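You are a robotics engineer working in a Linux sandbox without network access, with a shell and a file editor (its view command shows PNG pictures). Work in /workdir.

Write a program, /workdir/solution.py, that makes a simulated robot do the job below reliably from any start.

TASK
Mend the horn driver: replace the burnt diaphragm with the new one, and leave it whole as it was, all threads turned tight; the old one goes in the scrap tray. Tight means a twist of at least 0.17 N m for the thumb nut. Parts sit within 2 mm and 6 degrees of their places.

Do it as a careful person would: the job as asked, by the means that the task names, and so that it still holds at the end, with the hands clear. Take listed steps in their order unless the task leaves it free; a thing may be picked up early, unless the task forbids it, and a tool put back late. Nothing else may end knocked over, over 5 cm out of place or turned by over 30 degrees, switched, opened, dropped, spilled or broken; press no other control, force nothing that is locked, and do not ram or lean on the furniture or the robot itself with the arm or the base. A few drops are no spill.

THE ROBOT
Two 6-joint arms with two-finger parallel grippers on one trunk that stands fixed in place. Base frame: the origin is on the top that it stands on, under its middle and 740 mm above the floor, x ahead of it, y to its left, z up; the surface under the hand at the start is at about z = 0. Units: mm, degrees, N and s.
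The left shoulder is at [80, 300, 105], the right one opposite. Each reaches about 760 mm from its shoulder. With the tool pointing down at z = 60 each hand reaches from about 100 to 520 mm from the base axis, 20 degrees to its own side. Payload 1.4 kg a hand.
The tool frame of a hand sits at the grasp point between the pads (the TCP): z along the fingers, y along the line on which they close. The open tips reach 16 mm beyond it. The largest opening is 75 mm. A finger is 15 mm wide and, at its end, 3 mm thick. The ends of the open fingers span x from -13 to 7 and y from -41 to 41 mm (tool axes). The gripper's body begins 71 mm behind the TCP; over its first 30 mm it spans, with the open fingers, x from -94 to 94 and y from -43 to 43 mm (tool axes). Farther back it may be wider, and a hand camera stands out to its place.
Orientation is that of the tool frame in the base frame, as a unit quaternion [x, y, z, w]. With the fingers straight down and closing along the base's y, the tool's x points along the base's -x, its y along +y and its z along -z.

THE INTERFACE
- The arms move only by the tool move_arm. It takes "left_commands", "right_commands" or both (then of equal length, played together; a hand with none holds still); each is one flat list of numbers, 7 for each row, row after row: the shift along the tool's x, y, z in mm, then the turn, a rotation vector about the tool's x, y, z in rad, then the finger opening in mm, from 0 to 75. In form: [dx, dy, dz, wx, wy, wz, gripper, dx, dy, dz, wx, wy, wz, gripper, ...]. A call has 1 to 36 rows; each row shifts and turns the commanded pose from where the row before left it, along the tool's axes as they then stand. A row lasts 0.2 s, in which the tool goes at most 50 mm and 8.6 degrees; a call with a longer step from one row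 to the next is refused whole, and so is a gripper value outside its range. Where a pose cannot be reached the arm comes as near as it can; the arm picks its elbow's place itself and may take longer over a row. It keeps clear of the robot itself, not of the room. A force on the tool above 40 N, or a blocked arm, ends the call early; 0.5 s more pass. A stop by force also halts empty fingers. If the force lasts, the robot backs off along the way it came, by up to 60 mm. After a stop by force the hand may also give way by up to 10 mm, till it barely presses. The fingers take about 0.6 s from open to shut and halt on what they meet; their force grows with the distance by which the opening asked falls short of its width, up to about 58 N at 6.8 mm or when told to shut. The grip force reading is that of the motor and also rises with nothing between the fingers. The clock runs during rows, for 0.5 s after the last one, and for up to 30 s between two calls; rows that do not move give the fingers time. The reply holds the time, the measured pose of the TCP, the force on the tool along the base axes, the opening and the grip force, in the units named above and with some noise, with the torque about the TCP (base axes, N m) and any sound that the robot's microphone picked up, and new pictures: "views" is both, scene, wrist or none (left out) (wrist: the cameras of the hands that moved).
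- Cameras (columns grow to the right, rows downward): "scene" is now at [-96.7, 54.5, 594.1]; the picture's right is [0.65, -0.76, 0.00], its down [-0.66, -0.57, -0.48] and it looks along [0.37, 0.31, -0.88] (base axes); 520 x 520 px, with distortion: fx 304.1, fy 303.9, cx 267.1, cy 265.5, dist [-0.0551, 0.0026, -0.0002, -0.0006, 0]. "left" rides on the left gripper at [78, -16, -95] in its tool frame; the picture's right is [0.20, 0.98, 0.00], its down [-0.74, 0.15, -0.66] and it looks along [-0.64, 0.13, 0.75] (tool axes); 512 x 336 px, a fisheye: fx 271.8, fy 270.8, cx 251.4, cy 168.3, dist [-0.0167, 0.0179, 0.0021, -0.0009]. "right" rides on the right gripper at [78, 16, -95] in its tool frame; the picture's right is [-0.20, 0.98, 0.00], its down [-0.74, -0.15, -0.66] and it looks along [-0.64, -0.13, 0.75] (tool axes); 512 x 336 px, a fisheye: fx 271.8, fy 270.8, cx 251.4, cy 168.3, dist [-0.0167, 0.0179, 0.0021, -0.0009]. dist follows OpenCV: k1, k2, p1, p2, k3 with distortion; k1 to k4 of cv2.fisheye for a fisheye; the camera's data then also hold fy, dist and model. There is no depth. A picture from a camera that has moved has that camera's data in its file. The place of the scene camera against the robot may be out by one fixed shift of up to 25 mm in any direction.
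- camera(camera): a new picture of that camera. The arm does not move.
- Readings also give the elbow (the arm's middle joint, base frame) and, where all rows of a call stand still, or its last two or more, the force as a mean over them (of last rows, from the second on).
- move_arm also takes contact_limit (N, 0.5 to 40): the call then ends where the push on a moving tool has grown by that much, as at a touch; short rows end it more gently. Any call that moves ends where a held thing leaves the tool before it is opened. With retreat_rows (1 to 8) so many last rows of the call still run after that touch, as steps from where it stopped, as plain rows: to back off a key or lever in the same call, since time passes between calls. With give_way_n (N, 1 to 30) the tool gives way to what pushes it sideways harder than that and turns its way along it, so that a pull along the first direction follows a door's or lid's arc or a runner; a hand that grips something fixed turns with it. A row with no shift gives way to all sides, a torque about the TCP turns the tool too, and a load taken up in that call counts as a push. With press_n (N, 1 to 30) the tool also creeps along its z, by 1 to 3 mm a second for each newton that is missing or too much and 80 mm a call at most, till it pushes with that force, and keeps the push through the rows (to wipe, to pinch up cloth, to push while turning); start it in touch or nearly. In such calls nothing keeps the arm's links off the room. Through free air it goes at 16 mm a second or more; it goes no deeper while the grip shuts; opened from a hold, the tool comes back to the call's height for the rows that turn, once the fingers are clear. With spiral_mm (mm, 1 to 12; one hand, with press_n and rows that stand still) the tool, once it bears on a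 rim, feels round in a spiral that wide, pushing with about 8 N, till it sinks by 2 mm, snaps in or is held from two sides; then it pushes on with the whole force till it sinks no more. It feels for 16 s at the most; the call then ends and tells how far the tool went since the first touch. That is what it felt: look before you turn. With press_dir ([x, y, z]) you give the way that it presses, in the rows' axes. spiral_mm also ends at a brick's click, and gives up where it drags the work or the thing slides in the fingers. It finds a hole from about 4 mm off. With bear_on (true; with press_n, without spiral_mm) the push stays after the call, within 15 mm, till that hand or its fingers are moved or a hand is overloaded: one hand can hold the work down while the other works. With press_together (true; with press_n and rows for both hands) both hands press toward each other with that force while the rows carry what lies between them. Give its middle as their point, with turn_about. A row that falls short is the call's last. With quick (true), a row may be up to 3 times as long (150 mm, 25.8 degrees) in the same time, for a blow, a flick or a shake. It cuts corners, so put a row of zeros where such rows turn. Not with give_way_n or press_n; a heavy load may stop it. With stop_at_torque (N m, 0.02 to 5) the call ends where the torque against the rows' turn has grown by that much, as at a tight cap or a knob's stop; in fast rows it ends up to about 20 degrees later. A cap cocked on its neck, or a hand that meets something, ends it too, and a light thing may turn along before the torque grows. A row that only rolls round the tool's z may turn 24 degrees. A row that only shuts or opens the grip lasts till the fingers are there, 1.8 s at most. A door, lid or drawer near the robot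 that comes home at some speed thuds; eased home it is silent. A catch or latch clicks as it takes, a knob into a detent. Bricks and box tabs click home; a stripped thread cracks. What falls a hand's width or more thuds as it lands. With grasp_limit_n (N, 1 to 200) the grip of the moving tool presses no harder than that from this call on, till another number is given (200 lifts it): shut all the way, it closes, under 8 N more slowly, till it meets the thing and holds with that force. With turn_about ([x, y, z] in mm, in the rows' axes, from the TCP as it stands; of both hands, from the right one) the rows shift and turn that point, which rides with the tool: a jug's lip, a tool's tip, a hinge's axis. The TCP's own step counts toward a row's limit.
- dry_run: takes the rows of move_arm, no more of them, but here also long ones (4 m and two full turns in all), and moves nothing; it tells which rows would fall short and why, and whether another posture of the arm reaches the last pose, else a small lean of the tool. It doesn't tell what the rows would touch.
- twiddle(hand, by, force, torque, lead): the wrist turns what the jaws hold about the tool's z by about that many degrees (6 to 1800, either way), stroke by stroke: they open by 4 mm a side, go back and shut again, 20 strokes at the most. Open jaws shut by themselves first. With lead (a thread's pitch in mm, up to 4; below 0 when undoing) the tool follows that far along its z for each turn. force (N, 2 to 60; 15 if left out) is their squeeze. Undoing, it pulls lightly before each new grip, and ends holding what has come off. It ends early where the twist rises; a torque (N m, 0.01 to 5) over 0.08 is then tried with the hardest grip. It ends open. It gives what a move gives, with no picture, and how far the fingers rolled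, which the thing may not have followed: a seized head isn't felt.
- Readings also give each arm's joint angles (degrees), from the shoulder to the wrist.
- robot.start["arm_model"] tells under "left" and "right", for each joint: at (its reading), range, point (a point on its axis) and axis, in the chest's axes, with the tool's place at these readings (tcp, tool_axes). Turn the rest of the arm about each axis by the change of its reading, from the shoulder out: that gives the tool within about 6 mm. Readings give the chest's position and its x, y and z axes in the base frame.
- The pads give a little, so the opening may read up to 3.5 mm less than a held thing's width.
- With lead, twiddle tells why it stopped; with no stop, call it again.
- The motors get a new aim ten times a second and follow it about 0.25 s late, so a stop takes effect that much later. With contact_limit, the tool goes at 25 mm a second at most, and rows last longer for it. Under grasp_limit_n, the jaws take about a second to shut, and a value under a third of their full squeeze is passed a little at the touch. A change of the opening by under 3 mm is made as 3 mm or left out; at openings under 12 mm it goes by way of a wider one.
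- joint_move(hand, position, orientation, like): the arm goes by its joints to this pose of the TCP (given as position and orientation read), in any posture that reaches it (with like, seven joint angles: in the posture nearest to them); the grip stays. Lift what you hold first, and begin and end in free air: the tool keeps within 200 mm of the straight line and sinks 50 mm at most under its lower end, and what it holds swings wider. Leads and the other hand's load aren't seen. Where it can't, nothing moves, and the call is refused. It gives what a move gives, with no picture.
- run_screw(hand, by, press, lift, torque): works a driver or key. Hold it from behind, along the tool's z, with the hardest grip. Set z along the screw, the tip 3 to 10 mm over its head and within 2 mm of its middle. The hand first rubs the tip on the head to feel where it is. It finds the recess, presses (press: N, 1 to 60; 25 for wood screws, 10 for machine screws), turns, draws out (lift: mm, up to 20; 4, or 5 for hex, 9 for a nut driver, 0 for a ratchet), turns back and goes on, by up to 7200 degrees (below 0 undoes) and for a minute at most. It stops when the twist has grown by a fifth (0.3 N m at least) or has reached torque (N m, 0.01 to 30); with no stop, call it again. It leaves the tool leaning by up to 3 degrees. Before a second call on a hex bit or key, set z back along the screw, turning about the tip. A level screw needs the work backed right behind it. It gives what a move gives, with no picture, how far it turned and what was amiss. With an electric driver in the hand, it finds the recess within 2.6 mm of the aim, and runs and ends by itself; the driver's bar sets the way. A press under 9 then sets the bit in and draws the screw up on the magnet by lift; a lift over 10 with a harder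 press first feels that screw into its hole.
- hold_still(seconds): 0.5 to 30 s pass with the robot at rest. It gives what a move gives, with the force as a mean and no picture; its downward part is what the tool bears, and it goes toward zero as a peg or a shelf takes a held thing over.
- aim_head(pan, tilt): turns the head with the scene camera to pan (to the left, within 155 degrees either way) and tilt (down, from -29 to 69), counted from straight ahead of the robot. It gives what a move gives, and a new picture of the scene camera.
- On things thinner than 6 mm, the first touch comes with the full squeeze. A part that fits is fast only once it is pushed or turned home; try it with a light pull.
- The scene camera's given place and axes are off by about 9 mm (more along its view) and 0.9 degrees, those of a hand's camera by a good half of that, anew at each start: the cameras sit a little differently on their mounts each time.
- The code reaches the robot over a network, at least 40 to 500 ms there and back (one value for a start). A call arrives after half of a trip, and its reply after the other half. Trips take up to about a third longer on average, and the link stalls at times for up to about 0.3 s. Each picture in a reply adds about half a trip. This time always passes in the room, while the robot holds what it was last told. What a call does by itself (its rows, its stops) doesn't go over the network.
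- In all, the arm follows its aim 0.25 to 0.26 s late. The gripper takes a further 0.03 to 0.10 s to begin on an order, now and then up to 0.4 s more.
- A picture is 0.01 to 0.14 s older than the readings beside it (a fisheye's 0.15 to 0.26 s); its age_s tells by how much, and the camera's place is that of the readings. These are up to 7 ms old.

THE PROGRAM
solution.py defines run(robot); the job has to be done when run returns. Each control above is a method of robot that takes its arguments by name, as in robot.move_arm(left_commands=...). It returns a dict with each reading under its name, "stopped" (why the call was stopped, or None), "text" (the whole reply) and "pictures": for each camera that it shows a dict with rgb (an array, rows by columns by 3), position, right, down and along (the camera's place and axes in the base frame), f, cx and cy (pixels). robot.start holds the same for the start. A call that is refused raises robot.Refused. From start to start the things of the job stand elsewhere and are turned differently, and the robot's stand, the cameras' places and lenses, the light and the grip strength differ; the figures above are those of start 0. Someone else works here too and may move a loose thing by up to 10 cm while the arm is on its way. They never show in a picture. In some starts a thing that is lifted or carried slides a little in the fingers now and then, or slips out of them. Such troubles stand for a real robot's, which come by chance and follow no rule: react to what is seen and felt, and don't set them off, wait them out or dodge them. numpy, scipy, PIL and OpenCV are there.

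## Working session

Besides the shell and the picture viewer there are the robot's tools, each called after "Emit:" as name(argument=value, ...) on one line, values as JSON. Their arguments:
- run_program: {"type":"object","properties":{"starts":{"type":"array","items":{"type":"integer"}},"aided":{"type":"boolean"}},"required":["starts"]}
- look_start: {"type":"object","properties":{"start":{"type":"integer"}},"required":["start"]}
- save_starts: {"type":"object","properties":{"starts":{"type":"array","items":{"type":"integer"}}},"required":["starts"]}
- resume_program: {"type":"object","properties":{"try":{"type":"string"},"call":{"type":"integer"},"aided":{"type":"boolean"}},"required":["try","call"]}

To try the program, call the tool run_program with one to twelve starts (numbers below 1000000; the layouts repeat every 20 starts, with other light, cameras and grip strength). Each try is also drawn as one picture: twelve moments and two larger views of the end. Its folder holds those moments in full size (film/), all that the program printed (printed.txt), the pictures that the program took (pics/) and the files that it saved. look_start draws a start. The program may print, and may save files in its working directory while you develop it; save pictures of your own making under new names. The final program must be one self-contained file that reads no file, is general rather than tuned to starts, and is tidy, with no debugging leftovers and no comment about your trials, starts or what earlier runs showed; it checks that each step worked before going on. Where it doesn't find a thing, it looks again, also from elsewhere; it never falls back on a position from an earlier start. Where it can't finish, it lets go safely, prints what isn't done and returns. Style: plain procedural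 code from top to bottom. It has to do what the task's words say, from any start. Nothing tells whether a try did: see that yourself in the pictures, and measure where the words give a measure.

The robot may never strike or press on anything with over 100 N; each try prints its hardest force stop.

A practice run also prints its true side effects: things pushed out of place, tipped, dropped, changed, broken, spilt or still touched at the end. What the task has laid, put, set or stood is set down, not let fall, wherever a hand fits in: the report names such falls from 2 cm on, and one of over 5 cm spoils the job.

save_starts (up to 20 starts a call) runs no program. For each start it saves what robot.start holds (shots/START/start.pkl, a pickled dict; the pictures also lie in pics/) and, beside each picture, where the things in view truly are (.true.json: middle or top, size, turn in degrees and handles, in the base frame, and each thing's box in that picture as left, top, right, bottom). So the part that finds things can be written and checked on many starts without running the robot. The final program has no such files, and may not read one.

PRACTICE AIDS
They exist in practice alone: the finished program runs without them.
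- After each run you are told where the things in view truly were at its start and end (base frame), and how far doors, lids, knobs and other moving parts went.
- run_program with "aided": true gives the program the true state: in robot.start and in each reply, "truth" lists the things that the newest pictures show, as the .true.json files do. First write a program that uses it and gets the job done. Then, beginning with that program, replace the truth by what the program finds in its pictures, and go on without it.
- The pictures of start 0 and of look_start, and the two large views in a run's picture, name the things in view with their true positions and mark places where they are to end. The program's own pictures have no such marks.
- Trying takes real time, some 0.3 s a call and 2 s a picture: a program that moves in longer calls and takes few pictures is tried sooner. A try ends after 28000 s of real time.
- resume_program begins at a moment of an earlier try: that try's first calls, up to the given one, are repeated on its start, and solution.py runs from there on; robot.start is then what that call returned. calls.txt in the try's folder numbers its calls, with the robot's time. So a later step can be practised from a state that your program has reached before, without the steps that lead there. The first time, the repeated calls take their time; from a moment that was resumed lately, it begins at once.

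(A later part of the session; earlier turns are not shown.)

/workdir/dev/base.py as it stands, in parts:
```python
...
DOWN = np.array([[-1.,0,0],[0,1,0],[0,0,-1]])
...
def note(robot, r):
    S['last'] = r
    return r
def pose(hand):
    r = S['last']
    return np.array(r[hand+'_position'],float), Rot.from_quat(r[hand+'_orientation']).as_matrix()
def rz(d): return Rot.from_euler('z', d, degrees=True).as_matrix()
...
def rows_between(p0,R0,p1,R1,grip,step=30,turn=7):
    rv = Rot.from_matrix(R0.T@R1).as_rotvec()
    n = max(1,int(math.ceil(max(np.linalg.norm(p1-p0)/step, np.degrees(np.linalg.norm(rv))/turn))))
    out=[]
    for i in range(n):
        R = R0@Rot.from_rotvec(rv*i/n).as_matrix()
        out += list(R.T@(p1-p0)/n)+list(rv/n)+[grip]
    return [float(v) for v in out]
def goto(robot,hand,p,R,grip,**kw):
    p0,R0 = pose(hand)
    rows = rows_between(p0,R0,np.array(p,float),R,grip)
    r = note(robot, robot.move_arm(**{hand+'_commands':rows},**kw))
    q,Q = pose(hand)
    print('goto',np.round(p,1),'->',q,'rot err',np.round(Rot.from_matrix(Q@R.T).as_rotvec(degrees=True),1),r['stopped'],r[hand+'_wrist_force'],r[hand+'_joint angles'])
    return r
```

View /workdir/pics/a.png

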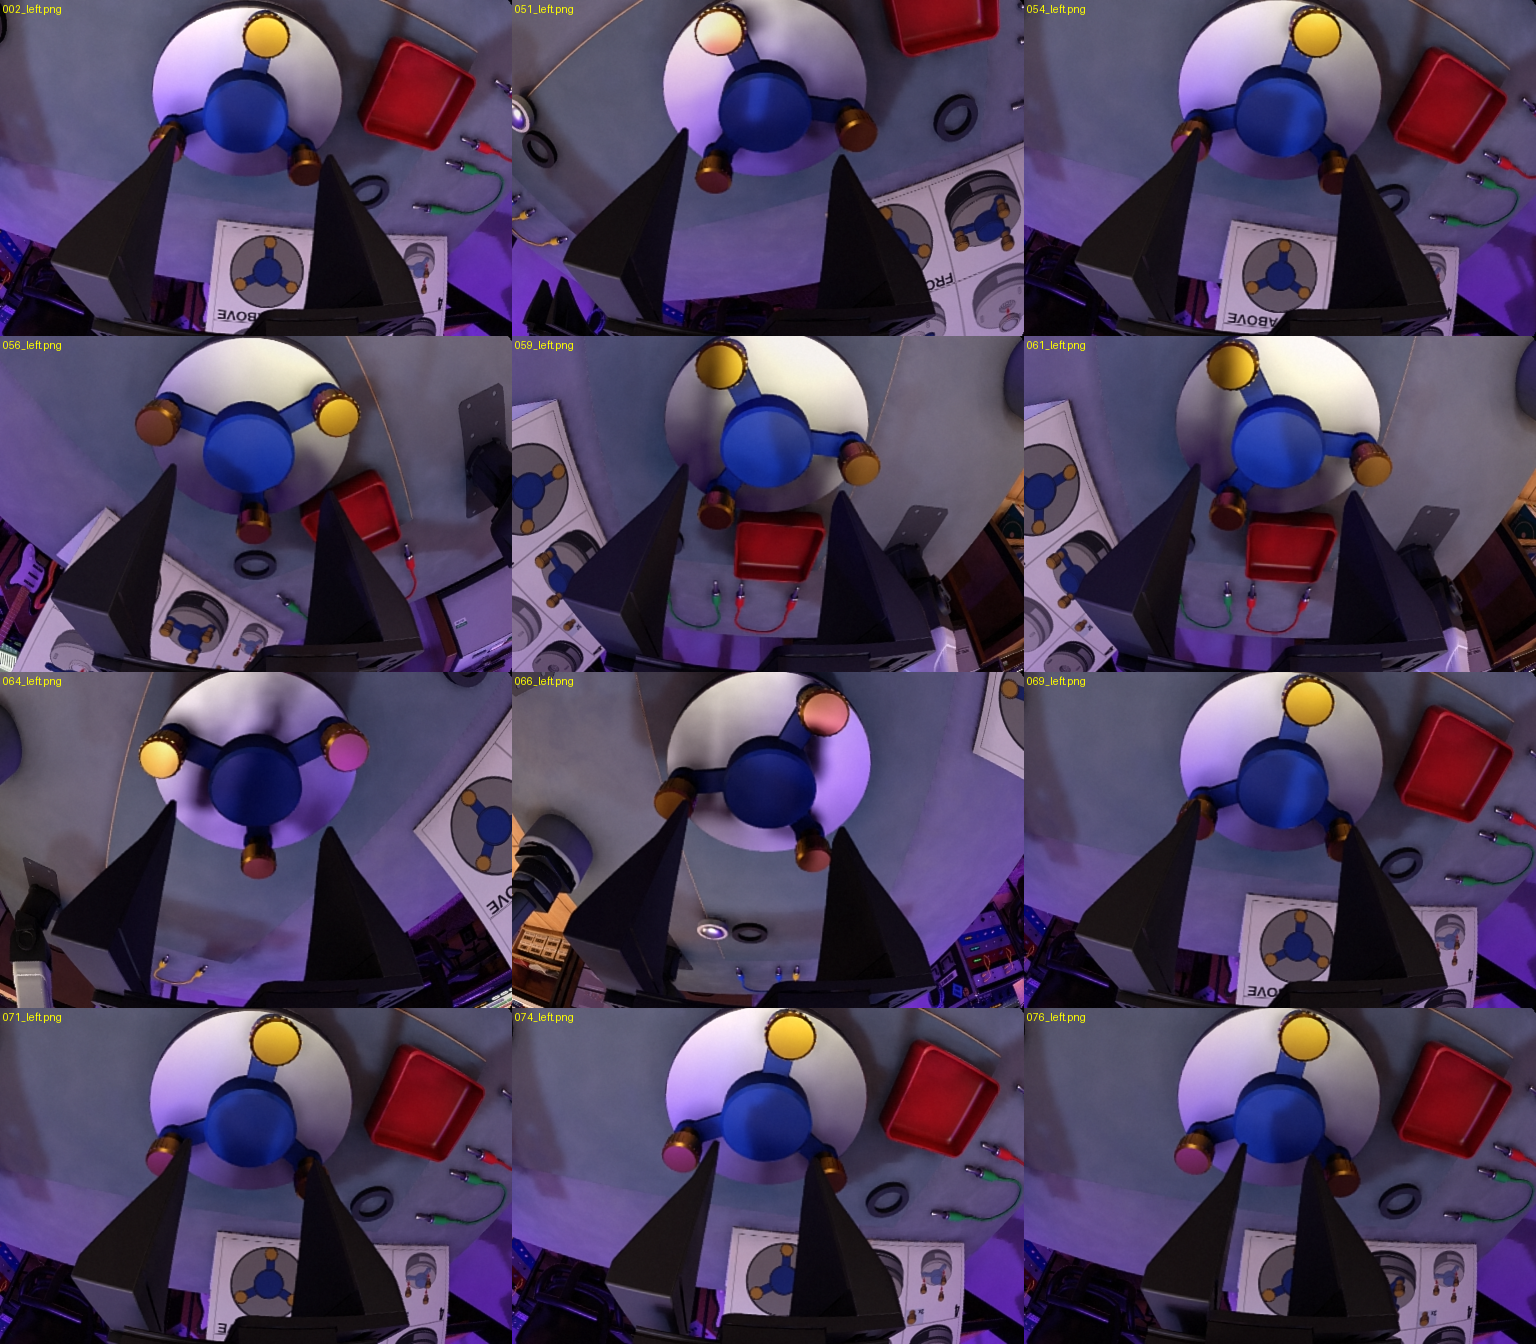

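```bash
cd /workdir; python3 -c "
from PIL import Image
a=Image.open('runs/004_start1/pics/056_left.png').crop((120,0,380,220)).resize((1040,880),Image.BICUBIC)
import pickle,numpy as np
ims=[pickle.load(open(f'shots/{i}/start.pkl','rb'))['pictures']['right']['rgb'] for i in range(20)]
b=Image.fromarray(np.clip(255*(ims[1]/255.)**.5,0,255).astype('uint8')).crop((130,90,230,310)).resize((400,880),Image.BICUBIC)
c=Image.fromarray(np.clip(255*(ims[1]/255.)**.5,0,255).astype('uint8')).crop((300,90,400,310)).resize((400,880),Image.BICUBIC)
W=Image.new('RGB',(1840,880));W.paste(a,(0,0));W.paste(b,(1040,0));W.paste(c,(1440,0));W.save('pics/a.png')
for i in range(0,20,3):
    s=pickle.load(open(f'shots/{i}/start.pkl','rb'))
    from scipy.spatial.transform import Rotation as Rot
    for h in ['left','right']:
        p=s['pictures'][h]; R=Rot.from_quat(s[h+'_orientation']).as_matrix()
        print(i,h,np.round(R.T@(p['position']-s[h+'_position']),1),np.round(R.T@p['along'],3),np.round(R.T@p['right'],3),p['f'],p['fy'],p['cx'],p['cy'],p['dist'])
"
```

```text
0 left [ 77.9 -17.  -95.6] [-0.642  0.132  0.755] [0.203 0.979 0.001] 271.8 270.8 251.4 168.3 [-0.0167  0.0179  0.0021 -0.0009]
0 right [ 77.2  16.3 -95.6] [-0.643 -0.133  0.754] [-0.204  0.979 -0.001] 271.8 270.8 251.4 168.3 [-0.0167  0.0179  0.0021 -0.0009]
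3 left [ 78.2 -16.7 -95.7] [-0.642  0.135  0.755] [ 0.204  0.979 -0.002] 271.8 270.8 251.4 168.3 [-0.0167  0.0179  0.0021 -0.0009]
3 right [ 77.7  15.7 -95.2] [-0.642 -0.133  0.755] [-0.202  0.979  0.   ] 271.8 270.8 251.4 168.3 [-0.0167  0.0179  0.0021 -0.0009]
6 left [ 77.6 -15.3 -95.4] [-0.643  0.134  0.754] [ 0.203  0.979 -0.001] 271.8 270.8 251.4 168.3 [-0.0167  0.0179  0.0021 -0.0009]
6 right [ 78.2  15.9 -95.4] [-0.642 -0.132  0.755] [-0.203  0.979 -0.001] 271.8 270.8 251.4 168.3 [-0.0167  0.0179  0.0021 -0.0009]
9 left [ 79.1 -16.4 -95.7] [-0.645  0.132  0.752] [0.202 0.979 0.002] 271.8 270.8 251.4 168.3 [-0.0167  0.0179  0.0021 -0.0009]
9 right [ 77.6  15.1 -95.3] [-0.645 -0.135  0.752] [-0.204  0.979  0.001] 271.8 270.8 251.4 168.3 [-0.0167  0.0179  0.0021 -0.0009]
12 left [ 77.5 -15.6 -95.7] [-0.644  0.132  0.753] [0.203 0.979 0.002] 271.8 270.8 251.4 168.3 [-0.0167  0.0179  0.0021 -0.0009]
12 right [ 78.7  16.  -95.2] [-0.644 -0.132  0.754] [-0.201  0.98  -0.001] 271.8 270.8 251.4 168.3 [-0.0167  0.0179  0.0021 -0.0009]
15 left [ 77.9 -17.3 -96.3] [-0.643  0.133  0.754] [0.203 0.979 0.001] 271.8 270.8 251.4 168.3 [-0.0167  0.0179  0.0021 -0.0009]
15 right [ 77.   16.1 -95.4] [-0.643 -0.134  0.754] [-0.205  0.979 -0.   ] 271.8 270.8 251.4 168.3 [-0.0167  0.0179  0.0021 -0.0009]
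18 left [ 78.4 -15.4 -95.7] [-0.642  0.133  0.755] [0.203 0.979 0.001] 271.8 270.8 251.4 168.3 [-0.0167  0.0179  0.0021 -0.0009]
18 right [ 78.4  15.8 -95.4] [-0.643 -0.134  0.754] [-0.203  0.979  0.001] 271.8 270.8 251.4 168.3 [-0.0167  0.0179  0.0021 -0.0009]
```

View /workdir/pics/a.png

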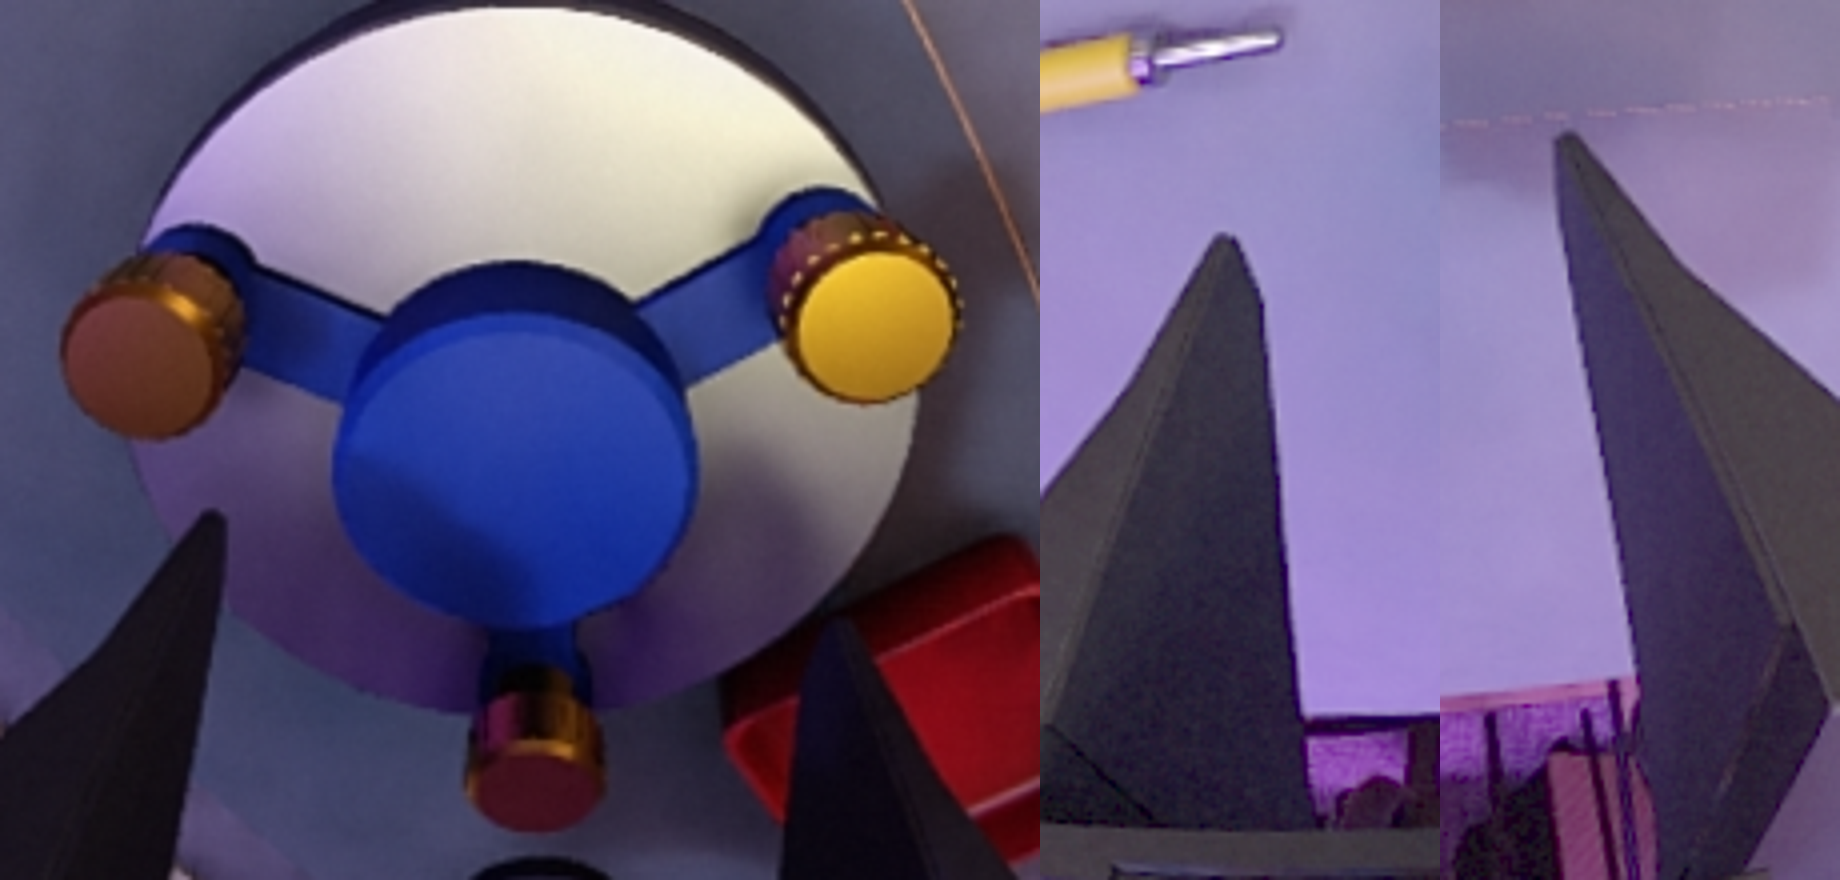

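```bash
cd /workdir; cat > dev/vis.py <<'EOF'
import numpy as np, cv2, math, json, glob, pickle
from scipy.spatial.transform import Rotation as Rot
from scipy.ndimage import map_coordinates
from scipy.optimize import least_squares
def load(path):
    d=json.load(open(path.replace('.png','.json')))
    d['rgb']=cv2.imread(path)[:,:,::-1].copy()
    for k in ('position','right','down','along','dist'): d[k]=np.array(d[k],float)
    return d
def campose(pic):
    R=np.array([pic['right'],pic['down'],pic['along']]).T
    u,_,v=np.linalg.svd(R)
    T=np.eye(4);T[:3,:3]=u@v;T[:3,3]=pic['position'];return T
def frame(p,R=np.eye(3)):
    T=np.eye(4);T[:3,:3]=R;T[:3,3]=p;return T
def app(T,P): return np.asarray(P,float)@T[:3,:3].T+T[:3,3]
def project(pic,P):
    k=pic['dist']
    if pic['model']=='fisheye':
        r=np.maximum(np.hypot(P[...,0],P[...,1]),1e-9);t=np.arctan2(r,P[...,2]);t2=t*t
        s=t*(1+t2*(k[0]+t2*(k[1]+t2*(k[2]+t2*k[3]))))/r
        x,y=P[...,0]*s,P[...,1]*s
    else:
        z=np.maximum(P[...,2],1e-6);a,b=P[...,0]/z,P[...,1]/z;r2=a*a+b*b
        s=1+r2*(k[0]+r2*(k[1]+r2*k[4]))
        x=a*s+2*k[2]*a*b+k[3]*(r2+2*a*a);y=b*s+k[2]*(r2+2*b*b)+2*k[3]*a*b
    return np.stack([pic['cx']+pic['f']*x,pic['cy']+pic['fy']*y],-1)
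def unproject(pic,uv):
    uv=np.asarray(uv,float);k=pic['dist']
    x=(uv[...,0]-pic['cx'])/pic['f'];y=(uv[...,1]-pic['cy'])/pic['fy'];d=np.maximum(np.hypot(x,y),1e-9)
    t=d.copy()
    for _ in range(8):
        t2=t*t
        t=d/((1+t2*(k[0]+t2*(k[1]+t2*(k[2]+t2*k[3])))) if pic['model']=='fisheye' else (1+t2*(k[0]+t2*(k[1]+t2*k[4]))))
    if pic['model']!='fisheye': t=np.arctan(t)
    return np.stack([np.sin(t)*x/d,np.sin(t)*y/d,np.cos(t)],-1)
def mount(hand):
    s=1 if hand=='left' else -1
    R=np.array([[s*.2031,.9791,0],[-.7383,s*.1532,-.6569],[-.6432,s*.1334,.754]]).T
    u,_,v=np.linalg.svd(R)
    return frame([78,-16*s,-95.5],u@v)
def nudge(T,x,c=np.zeros(3)):
    R=Rot.from_rotvec(np.radians(x[3:6])).as_matrix()
    return frame(c+x[:3]-R@c,R)@T
def draw(pic,uvs,scale=3,crop=None,gamma=.7):
    im=(255*(pic['rgb']/255.)**gamma).astype('uint8')
    im=cv2.resize(im,None,fx=scale,fy=scale,interpolation=cv2.INTER_CUBIC)
    for uv,col in uvs:
        for u,v in np.asarray(uv).reshape(-1,2):
            if abs(u)<2000 and abs(v)<2000: cv2.circle(im,(int(((u+.5)*scale-.5)*8),int(((v+.5)*scale-.5)*8)),8,col,-1,cv2.LINE_AA,3)
    if crop: im=im[crop[1]*scale:crop[3]*scale,crop[0]*scale:crop[2]*scale]
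    return im
def save(ims,path,cols=2):
    h=max(i.shape[0] for i in ims);w=max(i.shape[1] for i in ims)
    W=np.zeros((h*((len(ims)+cols-1)//cols),w*cols,3),'uint8')
    for k,i in enumerate(ims): W[k//cols*h:k//cols*h+i.shape[0],k%cols*w:k%cols*w+i.shape[1]]=i
    cv2.imwrite(path,W[:,:,::-1])
def circ(c,r,n):
    a=np.arange(n)*2*np.pi/n
    return np.stack([c[0]+r*np.cos(a),c[1]+r*np.sin(a),c[2]+0*a],1)
EOF
cat > dev/t1.py <<'EOF'
import sys; sys.path.insert(0,'dev')
from vis import *
# finger silhouettes across starts
for hand in ['left','right']:
    out=[]
    for i in range(20):
        p=pickle.load(open(f'shots/{i}/start.pkl','rb'))['pictures'][hand]
        g=cv2.GaussianBlur(p['rgb'].max(2).astype('float32'),(0,0),.7)
        out.append(g)
    cv2.imwrite(f'pics/f_{hand}.png',cv2.resize(np.mean([(o<50)*255. for o in out],0),None,fx=1.5,fy=1.5))
a=np.hstack([cv2.imread(f'pics/f_{h}.png') for h in ['left','right']]);cv2.imwrite('pics/a.png',a)
EOF
python3 dev/t1.py
```

```text
[ WARN:0@0.607] global loadsave.cpp:1063 imwrite_ Unsupported depth image for selected encoder is fallbacked to CV_8U.
```

View /workdir/pics/a.png

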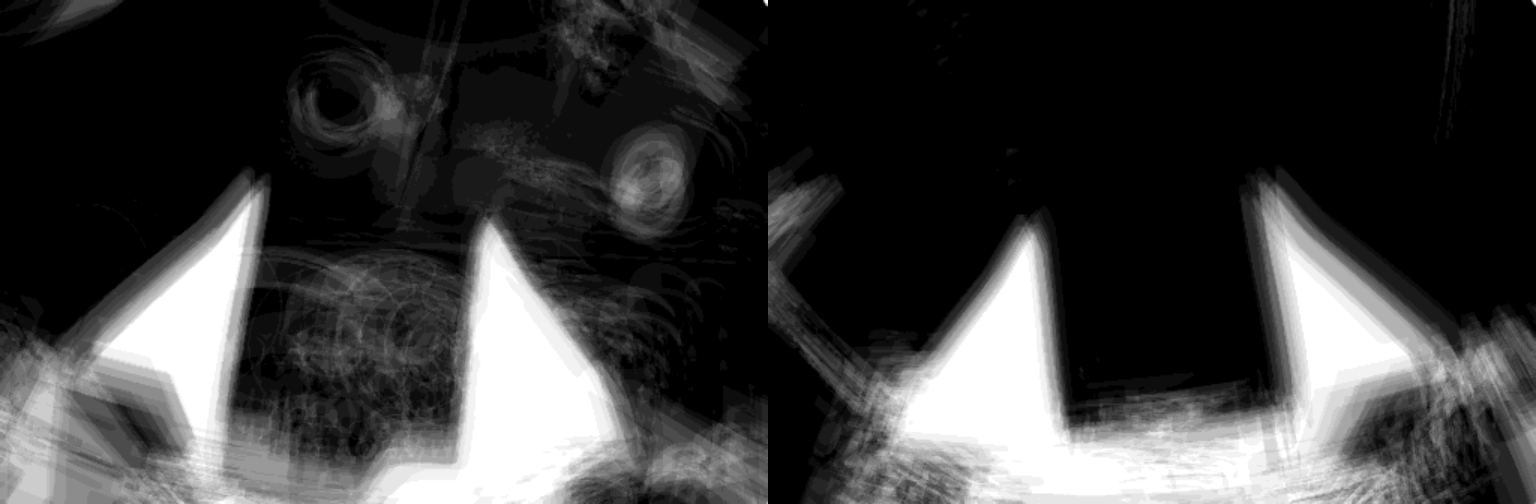

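```bash
cd /workdir; cat dev/base.py > solution.py; cat >> solution.py <<'EOF'
import pickle
def run(robot):
    note(robot, robot.start)
    T={t['name']:t for t in robot.start['truth']}
    c=np.array(T['horn driver magnet']['centre']);c[2]=0
    h='left'
    log=[]
    def g(p,R,w,wr):
        goto(robot,h,p,R,w)
        p0,R0=pose(h)
        rows=rows_between(p0,R0,np.array(p,float),R,w)+[0,0,0,0,0,0,w]*2
        r=note(robot,robot.move_arm(left_commands=rows,right_commands=[0,0,0,0,0,0,wr]*(len(rows)//7),views='wrist'))
        log.append(r)
    goto(robot,h,[385,295,146],DOWN,75)
    y=-35 if c[1]<200 else 0
    g(c+[-15,0,140],rz(y)@DOWN,75,75)
    g(c+[-56,0,125],rz(y)@DOWN,45,45)
    g(c+[28,48,125],rz(y+60)@DOWN,24,24)
    g(c+[28,-48,125],rz(y-60)@DOWN,45,0)
    g(c+[0,-125,135],rz(y)@DOWN,0,60)
    g(c+[0,-135,60],rz(y)@DOWN,60,75)
    pickle.dump(log,open('log.pkl','wb'))
EOF
```

```text
(no output)
```

Emit:
run_program(starts=[0,2,4,6], aided=true)

```text
start 0: the program ran to its end; ended at 24 s after 13 calls; force stops 0; side effects: none; picture: runs/005_start0/film.png
truly, at the start (base frame, mm): new diaphragm middle [170.0, 98.0, 18.0], turned 153.0 degrees; driver back cap middle [271.0, 305.0, 80.0], turned -90.0 degrees; thumb nut middle [229.0, 305.0, 86.0], turned -90.0 degrees; thumb nut middle [313.0, 257.0, 86.0], turned -90.0 degrees; thumb nut middle [313.0, 353.0, 86.0], turned -90.0 degrees; scrap tray inside top [255.0, 460.0, 20.0], turned -90.0 degrees; yellow patch lead middle [370.0, -300.0, 3.0]; horn driver magnet middle [285.0, 305.0, 49.0], turned -90.0 degrees; yellow patch plug middle [413.0, -194.0, 7.0], turned 0.0 degrees; driver board middle [315.0, 210.0, 12.0], turned -90.0 degrees; yellow patch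 plug middle [327.0, -194.0, 7.0], turned 0.0 degrees; blue patch plug middle [288.0, -194.0, 7.0], turned 0.0 degrees; blue patch lead middle [245.0, -300.0, 3.0]; scrap tray middle [255.0, 460.0, 29.0], turned -90.0 degrees; blue patch plug middle [202.0, -194.0, 7.0], turned 0.0 degrees; driver leaflet middle [587.0, 500.0, 133.0], turned -87.0 degrees
truly, at the end (base frame, mm): new diaphragm middle [170.0, 98.0, 18.0], turned 153.0 degrees; driver back cap middle [271.0, 305.0, 80.0], turned -90.0 degrees; thumb nut middle [229.0, 305.0, 86.0], turned -90.0 degrees; thumb nut middle [313.0, 257.0, 86.0], turned -90.0 degrees; thumb nut middle [313.0, 353.0, 86.0], turned -90.0 degrees; driver board middle [315.0, 210.0, 12.0], turned -90.0 degrees; yellow patch lead middle [370.0, -300.0, 3.0]; horn driver magnet middle [285.0, 305.0, 49.0], turned -90.0 degrees; yellow patch plug middle [413.0, -194.0, 7.0], turned 0.0 degrees; yellow patch plug middle [327.0, -194.0, 7.0], turned 0.0 degrees; blue patch plug middle [288.0, -194.0, 7.0], turned 0.0 degrees; blue patch lead middle [245.0, -300.0, 3.0]; blue patch plug middle [202.0, -194.0, 7.0], turned 0.0 degrees; scrap tray middle [255.0, 460.0, 29.0], turned -90.0 degrees; driver leaflet middle [587.0, 500.0, 133.0], turned -87.0 degrees
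goto [385 295 146] -> [384.3 295.2 139.5] rot err [-0.3  1.1 -0.1] None [0.0, 0.1, -0.3] [0.6, 22.8, 0.0, 74.0, 84.3, 89.7, 0.5]
goto [270. 305. 140.] -> [271.9 302.2 143.4] rot err [ 0.  -1.   0.2] None [1.7, -1.0, 0.8] [-0.5, -4.3, 0.0, 104.4, 79.0, 90.0, -0.3]
goto [229. 305. 125.] -> [229.1 305.8 123. ] rot err [ 0.2  0.8 -0.3] None [2.7, -1.2, 0.8] [-1.4, -12.2, 0.0, 116.1, 76.9, 90.2, -1.7]
goto [313. 353. 125.] -> [308.5 351.1 124.7] rot err [-0.1 -0.1 -0.5] None [-0.3, 0.1, -1.6] [-18.2, 2.7, 0.0, 101.9, 75.3, 90.0, 41.3]
goto [313. 257. 125.] -> [318.4 259.1 125.1] rot err [0.  0.3 1.1] None [2.3, -1.0, 0.5] [15.6, 4.5, 0.0, 100.0, 75.8, 89.9, -43.4]
goto [285. 180. 135.] -> [283.1 182.4 132.7] rot err [-0.2 -0.2 -0.7] None [-1.0, 1.3, -1.4] [23.8, 4.0, 0.0, 98.7, 77.0, 89.9, 23.1]
goto [285. 170.  60.] -> [287.9 168.9  65.7] rot err [-0.2 -0.5  0.3] None [0.1, 0.5, 1.6] [25.7, 7.5, 0.0, 110.1, 61.8, 90.0, 26.0]

start 2: the program ran to its end; ended at 23 s after 13 calls; force stops 0; side effects: none; picture: runs/005_start2/film.png
truly, at the start (base frame, mm): new diaphragm middle [290.0, -211.0, 27.0], turned 120.0 degrees; driver back cap middle [271.0, 105.0, 80.0], turned -90.0 degrees; thumb nut middle [229.0, 105.0, 86.0], turned -90.0 degrees; thumb nut middle [313.0, 57.0, 86.0], turned -90.0 degrees; thumb nut middle [313.0, 153.0, 86.0], turned -90.0 degrees; scrap tray inside top [255.0, 260.0, 20.0], turned -90.0 degrees; yellow patch plug middle [413.0, -394.0, 7.0], turned 0.0 degrees; green patch plug middle [413.0, 414.0, 7.0], turned 180.0 degrees; scrap tray middle [255.0, 260.0, 29.0], turned -90.0 degrees; yellow patch plug middle [327.0, -394.0, 7.0], turned 0.0 degrees; driver leaflet middle [571.0, 351.0, 133.0], turned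 -89.0 degrees; green patch plug middle [327.0, 414.0, 7.0], turned -180.0 degrees; blue patch plug middle [288.0, -394.0, 7.0], turned 0.0 degrees; red patch plug middle [288.0, 414.0, 7.0], turned 180.0 degrees; horn driver magnet middle [285.0, 105.0, 49.0], turned -90.0 degrees; yellow patch lead middle [370.0, -500.0, 3.0]
truly, at the end (base frame, mm): new diaphragm middle [290.0, -211.0, 27.0], turned 120.0 degrees; driver back cap middle [271.0, 105.0, 80.0], turned -90.0 degrees; thumb nut middle [229.0, 105.0, 86.0], turned -90.0 degrees; thumb nut middle [313.0, 57.0, 86.0], turned -90.0 degrees; thumb nut middle [313.0, 153.0, 86.0], turned -90.0 degrees; driver board middle [315.0, 10.0, 12.0], turned -90.0 degrees; horn driver magnet middle [285.0, 105.0, 49.0], turned -90.0 degrees; yellow patch plug middle [413.0, -394.0, 7.0], turned 0.0 degrees; yellow patch plug middle [327.0, -394.0, 7.0], turned 0.0 degrees; blue patch plug middle [288.0, -394.0, 7.0], turned 0.0 degrees; yellow patch lead middle [370.0, -500.0, 3.0]; blue patch plug middle [202.0, -394.0, 7.0], turned 0.0 degrees; scrap tray middle [255.0, 260.0, 29.0], turned -90.0 degrees; blue patch lead middle [245.0, -500.0, 3.0]; red patch plug middle [288.0, 414.0, 7.0], turned 180.0 degrees; green patch plug middle [327.0, 414.0, 7.0], turned -180.0 degrees
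goto [385 295 146] -> [385.1 295.8 141.1] rot err [-0.1  0.8 -0.1] None [0.2, 0.1, -0.6] [0.7, 22.8, 0.0, 73.6, 84.4, 89.9, 0.5]
goto [270. 105. 140.] -> [269.4 107.7 142.4] rot err [ 0.1 -0.   0.1] None [1.1, -0.5, -1.0] [41.6, 12.4, 0.0, 86.8, 80.9, 90.1, 6.8]
goto [229. 105. 125.] -> [231.9 102.1 123.3] rot err [ 0.1 -0.1 -0.1] None [1.6, -1.5, 0.7] [47.1, 7.1, 0.0, 97.4, 75.4, 90.2, 12.0]
goto [313. 153. 125.] -> [310.  153.6 125.6] rot err [-0.1 -0.5 -0.4] None [-2.8, 0.7, -1.9] [23.9, 9.3, 0.0, 94.3, 75.9, 90.1, 48.6]
goto [313.  57. 125.] -> [315.9  57.8 126.4] rot err [-0.2 -0.1  1.2] None [-0.3, 1.2, -0.6] [48.5, 24.5, 0.0, 74.3, 80.9, 89.9, -45.3]
goto [285. -20. 135.] -> [291.1   0.9 130. ] rot err [ -0.3  -0.  -13.7] None [-3.7, 3.4, -2.5] [51.9, 35.6, 0.0, 56.5, 87.6, 89.9, 3.2]
goto [285. -30.  60.] -> [287.8 -32.9  65.1] rot err [-0.4 -0.5  0.3] None [2.2, -2.0, 0.7] [53.6, 40.1, 0.0, 63.9, 75.4, 90.1, 18.9]

start 4: the program ran to its end; ended at 22 s after 13 calls; force stops 0; side effects: none; picture: runs/005_start4/film.png
truly, at the start (base frame, mm): new diaphragm middle [287.0, 85.0, 27.0], turned -7.0 degrees; driver back cap middle [271.0, 305.0, 80.0], turned -90.0 degrees; thumb nut middle [229.0, 305.0, 86.0], turned -90.0 degrees; thumb nut middle [313.0, 257.0, 86.0], turned -90.0 degrees; thumb nut middle [313.0, 353.0, 86.0], turned -90.0 degrees; scrap tray inside top [255.0, 460.0, 20.0], turned -90.0 degrees; yellow patch lead middle [370.0, -300.0, 3.0]; horn driver magnet middle [285.0, 305.0, 49.0], turned -90.0 degrees; yellow patch plug middle [413.0, -194.0, 7.0], turned 0.0 degrees; driver board middle [315.0, 210.0, 12.0], turned -90.0 degrees; yellow patch plug middle [327.0, -194.0, 7.0], turned 0.0 degrees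; blue patch plug middle [288.0, -194.0, 7.0], turned 0.0 degrees; blue patch lead middle [245.0, -300.0, 3.0]; driver leaflet middle [579.0, 446.0, 133.0], turned -90.0 degrees; scrap tray middle [255.0, 460.0, 29.0], turned -90.0 degrees; blue patch plug middle [202.0, -194.0, 7.0], turned 0.0 degrees
truly, at the end (base frame, mm): new diaphragm middle [287.0, 85.0, 27.0], turned -7.0 degrees; driver back cap middle [271.0, 305.0, 80.0], turned -90.0 degrees; thumb nut middle [229.0, 305.0, 86.0], turned -90.0 degrees; thumb nut middle [313.0, 257.0, 86.0], turned -90.0 degrees; thumb nut middle [313.0, 353.0, 86.0], turned -90.0 degrees; driver board middle [315.0, 210.0, 12.0], turned -90.0 degrees; yellow patch lead middle [370.0, -300.0, 3.0]; horn driver magnet middle [285.0, 305.0, 49.0], turned -90.0 degrees; yellow patch plug middle [413.0, -194.0, 7.0], turned 0.0 degrees; yellow patch plug middle [327.0, -194.0, 7.0], turned 0.0 degrees; blue patch plug middle [288.0, -194.0, 7.0], turned 0.0 degrees; blue patch lead middle [245.0, -300.0, 3.0]; blue patch plug middle [202.0, -194.0, 7.0], turned 0.0 degrees; scrap tray middle [255.0, 460.0, 29.0], turned -90.0 degrees; driver leaflet middle [579.0, 446.0, 133.0], turned -90.0 degrees
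goto [385 295 146] -> [385.9 295.4 139.3] rot err [-0.2  1.3 -0.1] None [-0.5, -0.3, -0.8] [0.6, 23.4, 0.0, 73.2, 84.6, 89.7, 0.5]
goto [270. 305. 140.] -> [270.4 301.8 144.4] rot err [ 0.  -1.   0.2] None [2.3, -0.9, 1.4] [-0.4, -4.6, 0.0, 104.5, 79.2, 90.0, -0.2]
goto [229. 305. 125.] -> [229.9 305.  124.9] rot err [ 0.   0.5 -0.1] None [1.4, 0.0, 1.3] [-1.2, -12.3, 0.0, 115.7, 77.2, 90.1, -1.4]
goto [313. 353. 125.] -> [311.  352.9 123.4] rot err [ 0.2 -0.1 -0.7] None [-2.4, 0.2, -1.5] [-18.3, 3.2, 0.0, 101.6, 74.9, 90.2, 41.2]
goto [313. 257. 125.] -> [318.2 258.3 124.7] rot err [-0.2  0.3  1.3] None [0.2, 0.4, 0.5] [15.5, 4.5, 0.0, 100.0, 75.7, 89.6, -43.2]
goto [285. 180. 135.] -> [281.5 180.3 132.7] rot err [ 0.  0. -1.] None [-0.9, 0.0, -0.8] [24.3, 4.2, 0.0, 98.5, 77.3, 90.0, 23.4]
goto [285. 170.  60.] -> [286.6 169.6  65.9] rot err [-0.1 -0.6  0.3] None [0.5, 0.1, 1.5] [25.8, 7.1, 0.0, 110.5, 61.8, 90.1, 26.2]

start 6: the program ran to its end; ended at 25 s after 13 calls; force stops 0; side effects: none; picture: runs/005_start6/film.png
truly, at the start (base frame, mm): new diaphragm middle [285.0, -211.0, 27.0], turned 16.0 degrees; driver back cap middle [271.0, 105.0, 80.0], turned -90.0 degrees; thumb nut middle [229.0, 105.0, 86.0], turned -90.0 degrees; thumb nut middle [313.0, 57.0, 86.0], turned -90.0 degrees; thumb nut middle [313.0, 153.0, 86.0], turned -90.0 degrees; scrap tray inside top [255.0, 260.0, 20.0], turned -90.0 degrees; yellow patch plug middle [413.0, -394.0, 7.0], turned 0.0 degrees; green patch plug middle [413.0, 414.0, 7.0], turned 180.0 degrees; yellow patch plug middle [327.0, -394.0, 7.0], turned 0.0 degrees; scrap tray middle [255.0, 260.0, 29.0], turned -90.0 degrees; driver leaflet middle [580.0, 329.0, 133.0], turned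 -87.0 degrees; green patch plug middle [327.0, 414.0, 7.0], turned -180.0 degrees; blue patch plug middle [288.0, -394.0, 7.0], turned 0.0 degrees; red patch plug middle [288.0, 414.0, 7.0], turned 180.0 degrees; horn driver magnet middle [285.0, 105.0, 49.0], turned -90.0 degrees; yellow patch lead middle [370.0, -500.0, 3.0]
truly, at the end (base frame, mm): new diaphragm middle [285.0, -211.0, 27.0], turned 16.0 degrees; driver back cap middle [271.0, 105.0, 80.0], turned -90.0 degrees; thumb nut middle [229.0, 105.0, 86.0], turned -90.0 degrees; thumb nut middle [313.0, 57.0, 86.0], turned -90.0 degrees; thumb nut middle [313.0, 153.0, 86.0], turned -90.0 degrees; driver board middle [315.0, 10.0, 12.0], turned -90.0 degrees; horn driver magnet middle [285.0, 105.0, 49.0], turned -90.0 degrees; yellow patch plug middle [413.0, -394.0, 7.0], turned 0.0 degrees; yellow patch plug middle [327.0, -394.0, 7.0], turned 0.0 degrees; blue patch plug middle [288.0, -394.0, 7.0], turned 0.0 degrees; yellow patch lead middle [370.0, -500.0, 3.0]; blue patch plug middle [202.0, -394.0, 7.0], turned 0.0 degrees; blue patch lead middle [245.0, -500.0, 3.0]; scrap tray middle [255.0, 260.0, 29.0], turned -90.0 degrees
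goto [385 295 146] -> [385.8 295.1 140. ] rot err [-0.1  0.8 -0.1] None [1.1, 0.8, 0.5] [0.7, 23.0, 0.0, 73.6, 84.2, 89.9, 0.6]
goto [270. 105. 140.] -> [268.1 106.6 145.1] rot err [-0.2 -0.7  0.1] None [-1.0, 1.4, -0.9] [41.9, 11.8, 0.0, 86.8, 80.8, 90.3, 7.1]
goto [229. 105. 125.] -> [234.1 103.1 123.2] rot err [0.6 0.4 0.1] None [1.5, -1.5, 1.0] [46.7, 8.0, 0.0, 96.5, 76.2, 90.1, 11.7]
goto [313. 153. 125.] -> [309.2 153.4 125.5] rot err [-0.3 -0.7 -0.4] None [-1.7, 1.3, -1.3] [23.9, 8.9, 0.0, 94.8, 75.6, 90.0, 48.5]
goto [313.  57. 125.] -> [314.5  58.1 127.1] rot err [-0.3  0.5  1.3] None [0.3, 0.7, -0.3] [48.4, 24.7, 0.0, 74.0, 81.5, 89.5, -45.3]
goto [285. -20. 135.] -> [290.6  -1.1 129. ] rot err [ -0.2  -0.2 -14.2] None [-1.3, 0.8, -0.6] [52.2, 36.0, 0.0, 56.1, 87.7, 90.0, 3.0]
goto [285. -30.  60.] -> [287.2 -30.3  61.5] rot err [-0.5 -0.3  0.2] None [2.6, -2.9, 0.6] [53.5, 39.4, 0.0, 65.8, 74.1, 90.0, 18.6]
```

```bash
cd /workdir; cat > dev/edge.py <<'EOF'
from vis import *
def hidden(P,eye,solids):
    D=eye-P; hid=np.zeros(len(P),bool)
    a=np.maximum(D[:,0]**2+D[:,1]**2,1e-9); dz=np.where(np.abs(D[:,2])<1e-6,1e-6,D[:,2])
    for cx,cy,prof in solids:
        for (r0,z0),(r1,z1) in zip(prof,prof[1:]):
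            if z1-z0<.5: continue
            r=min(r0,r1)-.3
            x,y=P[:,0]-cx,P[:,1]-cy
            b=x*D[:,0]+y*D[:,1]; disc=b*b-a*(x*x+y*y-r*r); s=np.sqrt(np.maximum(disc,0))
            ta,tb=(z0+.1-P[:,2])/dz,(z1-.1-P[:,2])/dz
            lo=np.maximum(np.maximum((-b-s)/a,np.minimum(ta,tb)),0); hi=np.minimum(np.minimum((-b+s)/a,np.maximum(ta,tb)),1)
            hid|=(disc>0)&(hi>lo)
    return hid
def outline(solids,eye,gap=1.5,counts=None):
    P=[];Tn=[];L=[]
    for k,(cx,cy,prof) in enumerate(solids):
        for j,(r,z) in enumerate(prof):
            n=int(2*np.pi*round(r/4)*4/gap)+8
            a=np.arange(n)*2*np.pi/n
            P.append(np.stack([cx+r*np.cos(a),cy+r*np.sin(a),z+0*a],1));Tn.append(np.stack([-np.sin(a),np.cos(a),0*a],1));L+=[(k,j,0)]*n
    return np.vstack(P),np.vstack(Tn),np.array(L)
def tone(pic):
    if 'tone' not in pic: pic['tone']=cv2.GaussianBlur(np.sqrt(pic['rgb'].astype('float32')+6)*16,(0,0),.7)
    return pic['tone']
def sample(im,uv):
    s=uv.shape[:-1]; uv=uv.reshape(-1,s[-1],2).astype('float32')
    return cv2.remap(im,uv[...,0].copy(),uv[...,1].copy(),cv2.INTER_LINEAR,borderMode=cv2.BORDER_REPLICATE).reshape(s+im.shape[2:])
def seek(pic,uv,n,reach):
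    s=np.arange(-reach-1,reach+1.01,.5); t=np.stack([-n[:,1],n[:,0]],1)
    pr=sum(sample(tone(pic),uv[:,None]+s[None,:,None]*n[:,None]+k*t[:,None]) for k in (-1,0,1))/3
    g=np.linalg.norm(pr[:,2:]-pr[:,:-2],axis=2); s=s[1:-1]
    peak=(g[:,1:-1]>=g[:,2:])&(g[:,1:-1]>g[:,:-2])
    sc=np.where(peak,np.sqrt(g[:,1:-1])*np.exp(-.5*(s[1:-1]/(reach*.8))**2),0)
    i=sc.argmax(1)+1; r=np.arange(len(uv))
    a,b,c=g[r,i-1],g[r,i],g[r,i+1]
    off=s[i]+.25*(a-c)/np.minimum(a-2*b+c,-1e-6)
    return off,np.where(sc.max(1)>0,b,0)
def fingermask(pic):
    rgb=cv2.GaussianBlur(pic['rgb'],(0,0),1.).astype(float)
    m=((rgb.max(2)<48)&(rgb[...,2]-rgb[...,0]<22)).astype('uint8'); m[:115]=0
    m=cv2.morphologyEx(m,cv2.MORPH_OPEN,np.ones((3,3),'uint8'))
    n,l=cv2.connectedComponents(m); keep=np.isin(l,[x for x in np.unique(l[250:]) if x])
    return cv2.dilate(keep.astype('uint8'),np.ones((9,9),'uint8'))>0
def view(pic,T,P,Tn):
    Ti=np.linalg.inv(T)
    uv=project(pic,app(Ti,P)); d=project(pic,app(Ti,P+Tn*.1))-uv
    n=np.stack([d[:,1],-d[:,0]],1); return uv,n/np.maximum(np.linalg.norm(n,axis=1,keepdims=True),1e-9)
def inview(pic,uv,mask):
    h,w=mask.shape; ok=(uv[:,0]>3)&(uv[:,0]<w-4)&(uv[:,1]>3)&(uv[:,1]<h-4)
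    q=np.clip(np.round(uv).astype(int),0,[w-1,h-1]); return ok&~mask[q[:,1],q[:,0]]
def shifts(pic,uv,n,reach,step=2):
    im=tone(pic); gx=cv2.Sobel(im,-1,1,0)/8; gy=cv2.Sobel(im,-1,0,1)/8
    ang=np.round(np.arctan2(n[:,1],n[:,0])/np.pi*12).astype(int)%12
    S=np.zeros((2*reach+1,2*reach+1),'float32'); q=np.round(uv).astype(int)
    for k in range(12):
        c,s=np.cos(k*np.pi/12),np.sin(k*np.pi/12)
        m=np.linalg.norm(gx*c+gy*s,axis=2)-np.linalg.norm(gy*c-gx*s,axis=2); m=np.clip(m,0,12).astype('float32')
        m=np.pad(cv2.GaussianBlur(m,(0,0),1.5),reach)
        for u,v in q[ang==k]: S+=m[v:v+2*reach+1,u:u+2*reach+1]
    i=np.unravel_index(S.argmax(),S.shape); return np.array([i[1],i[0]])-reach
EOF
cat > dev/t2.py <<'EOF'
import sys; sys.path.insert(0,'dev')
from edge import *
G=dict(pr=69.,pz=68.,hr=23.,hz=91.,hr2=25.,hz2=89.,hr0=25.,nr=10.,nz=99.,nr2=11.7,nz2=97.,nr1=11.7,nz1=85.,er=10.5,ez=73.,mr=70.,mz=57.)
def solids(G):
    s=[(0,0,[(G['mr'],30),(G['mr'],G['mz']),(G['pr'],G['mz']),(G['pr'],G['pz'])]),(0,0,[(G['hr0'],68),(G['hr2'],G['hz2']),(G['hr'],G['hz'])])]
    for a in (180,60,-60):
        x,y=56*np.cos(np.radians(a)),56*np.sin(np.radians(a))
        s.append((x,y,[(G['er'],68),(G['er'],G['ez']),(7.5,G['ez']),(7.5,G['nz1']),(G['nr1'],G['nz1']),(G['nr2'],G['nz2']),(G['nr'],G['nz'])]))
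    return s
USE={(0,3),(1,0),(1,1),(1,2)}|{(k,j) for k in (2,3,4) for j in (0,5,6)}
def meas(pic,T,G,reach):
    sol=solids(G);P,Tn,L=outline(sol,T[:3,3]);uv,n=view(pic,T,P,Tn)
    ok=~hidden(P,T[:3,3],sol)&inview(pic,uv,pic['mask'])&np.array([(a,b) in USE for a,b,c in L])
    idx=np.nonzero(ok)[0]
    if reach is None: return P[idx],uv[idx],n[idx]
    off,st=seek(pic,uv[idx],n[idx],reach); k=st>4
    idx=idx[k]; return idx,P[idx],uv[idx]+off[k,None]*n[idx],n[idx],np.minimum(st[k]/15,1),L[idx]
def fit(pic,T,G):
    P,uv,n=meas(pic,T,G,None); d=shifts(pic,uv,n,50); m=uv.mean(0)
    a,b=unproject(pic,m),unproject(pic,m+d)
    T=T@frame([0,0,0],Rot.from_rotvec(np.cross(b,a)).as_matrix())
    for reach in (10,8,6,5,4,3,2,2):
        idx,P,q,n,w,L=meas(pic,T,G,reach)
        f=lambda x:w*((project(pic,app(np.linalg.inv(nudge(T,x,np.array([0,0,80.]))),P))-q)*n).sum(1)
        s=least_squares(f,np.zeros(6),loss='cauchy',f_scale=reach/5); T=nudge(T,s.x,np.array([0,0,80.]))
    return T,np.median(np.abs(s.fun))
if __name__=='__main__':
  data=[]
  for st,cy in [(0,305),(2,105),(4,305),(6,105)]:
    log=pickle.load(open(f'runs/005_start{st}/log.pkl','rb'))
    for r in log[:4]:
        pic=r['pictures']['left'];pic['mask']=fingermask(pic)
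        T0=frame([-285,-cy,0])@campose(pic)
        T,e=fit(pic,T0,G); data.append([pic,T,T0,st])
  keys=[k for k in G if k not in ('pz','mr','mz','ez','nr1','nz1')]
  for it in range(3):
    ms=[meas(d[0],d[1],G,2) for d in data]
    def f(x):
        g=dict(G);g.update(zip(keys,x[:len(keys)]));P=outline(solids(g),None)[0];out=[]
        for i,(d,(idx,_,q,n,w,L)) in enumerate(zip(data,ms)):
            T=nudge(d[1],x[len(keys)+6*i:][:6],np.array([0,0,80.]))
            out.append(w*((project(d[0],app(np.linalg.inv(T),P[idx]))-q)*n).sum(1))
        return np.concatenate(out)
    s=least_squares(f,np.r_[[G[k] for k in keys],np.zeros(6*len(data))],loss='cauchy',f_scale=.4,max_nfev=12)
    G.update(zip(keys,s.x));print({k:round(float(G[k]),2) for k in keys},np.median(np.abs(s.fun)))
    for i,d in enumerate(data): d[1]=nudge(d[1],s.x[len(keys)+6*i:][:6],np.array([0,0,80.]))
  ims=[]
  for pic,T,T0,st in data:
    Mi=np.linalg.inv(mount('left'));A,B=T@Mi,T0@Mi
    print(st,np.round(B[:3,3]),'dp',np.round(A[:3,3]-B[:3,3],1),'drot',np.round(Rot.from_matrix(A[:3,:3]@B[:3,:3].T).as_rotvec(degrees=True),1))
    ims.append(draw(pic,[(meas(pic,T,G,None)[1],(0,255,0))],3,(120,0,400,230)))
  save([ims[i] for i in (0,5,10,15)],'pics/a.png')
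EOF
time python3 dev/t2.py
```

```text
{'pr': 68.25, 'hr': 23.75, 'hz': 92.72, 'hr2': 25.19, 'hz2': 91.39, 'hr0': 25.6, 'nr': 10.0, 'nz': 100.19, 'nr2': 11.48, 'nz2': 98.1, 'er': 10.39} 0.3278317829034167
{'pr': 67.6, 'hr': 24.7, 'hz': 92.08, 'hr2': 25.14, 'hz2': 91.56, 'hr0': 25.86, 'nr': 10.0, 'nz': 99.9, 'nr2': 11.55, 'nz2': 97.78, 'er': 10.37} 0.2764034836166305
{'pr': 67.57, 'hr': 24.93, 'hz': 91.91, 'hr2': 25.01, 'hz2': 91.74, 'hr0': 26.0, 'nr': 10.0, 'nz': 99.86, 'nr2': 11.59, 'nz2': 97.75, 'er': 10.38} 0.2830963870310343
0 [-15.  -0. 143.] dp [-2.6 -3.1  2.3] drot [-0.9 -0.8  2.6]
0 [-57.  -0. 125.] dp [-2.1 -2.8  2.6] drot [-0.9 -0.3  2.7]
0 [ 30.  48. 126.] dp [ 3.9 -5.2  3.7] drot [ 0.7 -0.4  1.3]
0 [ 26. -49. 126.] dp [-4.2  1.6  1.1] drot [-1.6  0.   2.7]
2 [-17.  -0. 142.] dp [-0.9 11.6  4.4] drot [1.1 2.  2.3]
2 [-57.  -1. 125.] dp [ 0.3 12.1  5.9] drot [1.9 2.9 2.6]
2 [ 28.  49. 125.] dp [-1.2  4.5  5.5] drot [0.6 2.4 2.5]
2 [ 28. -50. 127.] dp [ 3.7 12.1 -2.4] drot [1.7 4.4 2.1]
4 [-17.   2. 143.] dp [ 3.5 -5.9 -6. ] drot [-0.6 -1.4  5.9]
4 [-57.   1. 125.] dp [ 3.6 -5.7 -5.8] drot [-0.6 -1.2  5.9]
4 [ 29.  49. 125.] dp [ 7.2  0.1 -3.5] drot [ 0.9 -3.2  4.2]
4 [ 27. -48. 125.] dp [-4.1 -5.2 -6.9] drot [-1.3 -0.9  5.8]
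6 [-16.   1. 141.] dp [ 0.4 -0.6  1.8] drot [ 0.2  0.1 -1.2]
6 [-57.   0. 124.] dp [ 1.4 -0.5  1.9] drot [ 0.7  0.4 -0.6]
6 [ 29.  49. 125.] dp [ 1.3 -0.7  2.6] drot [ 0.5  0.1 -0.8]
6 [ 29. -50. 126.] dp [0.2 1.8 2.3] drot [-0.7 -0.1  0.4]
real	0m14.464s
user	0m18.567s
sys	0m0.779s
```

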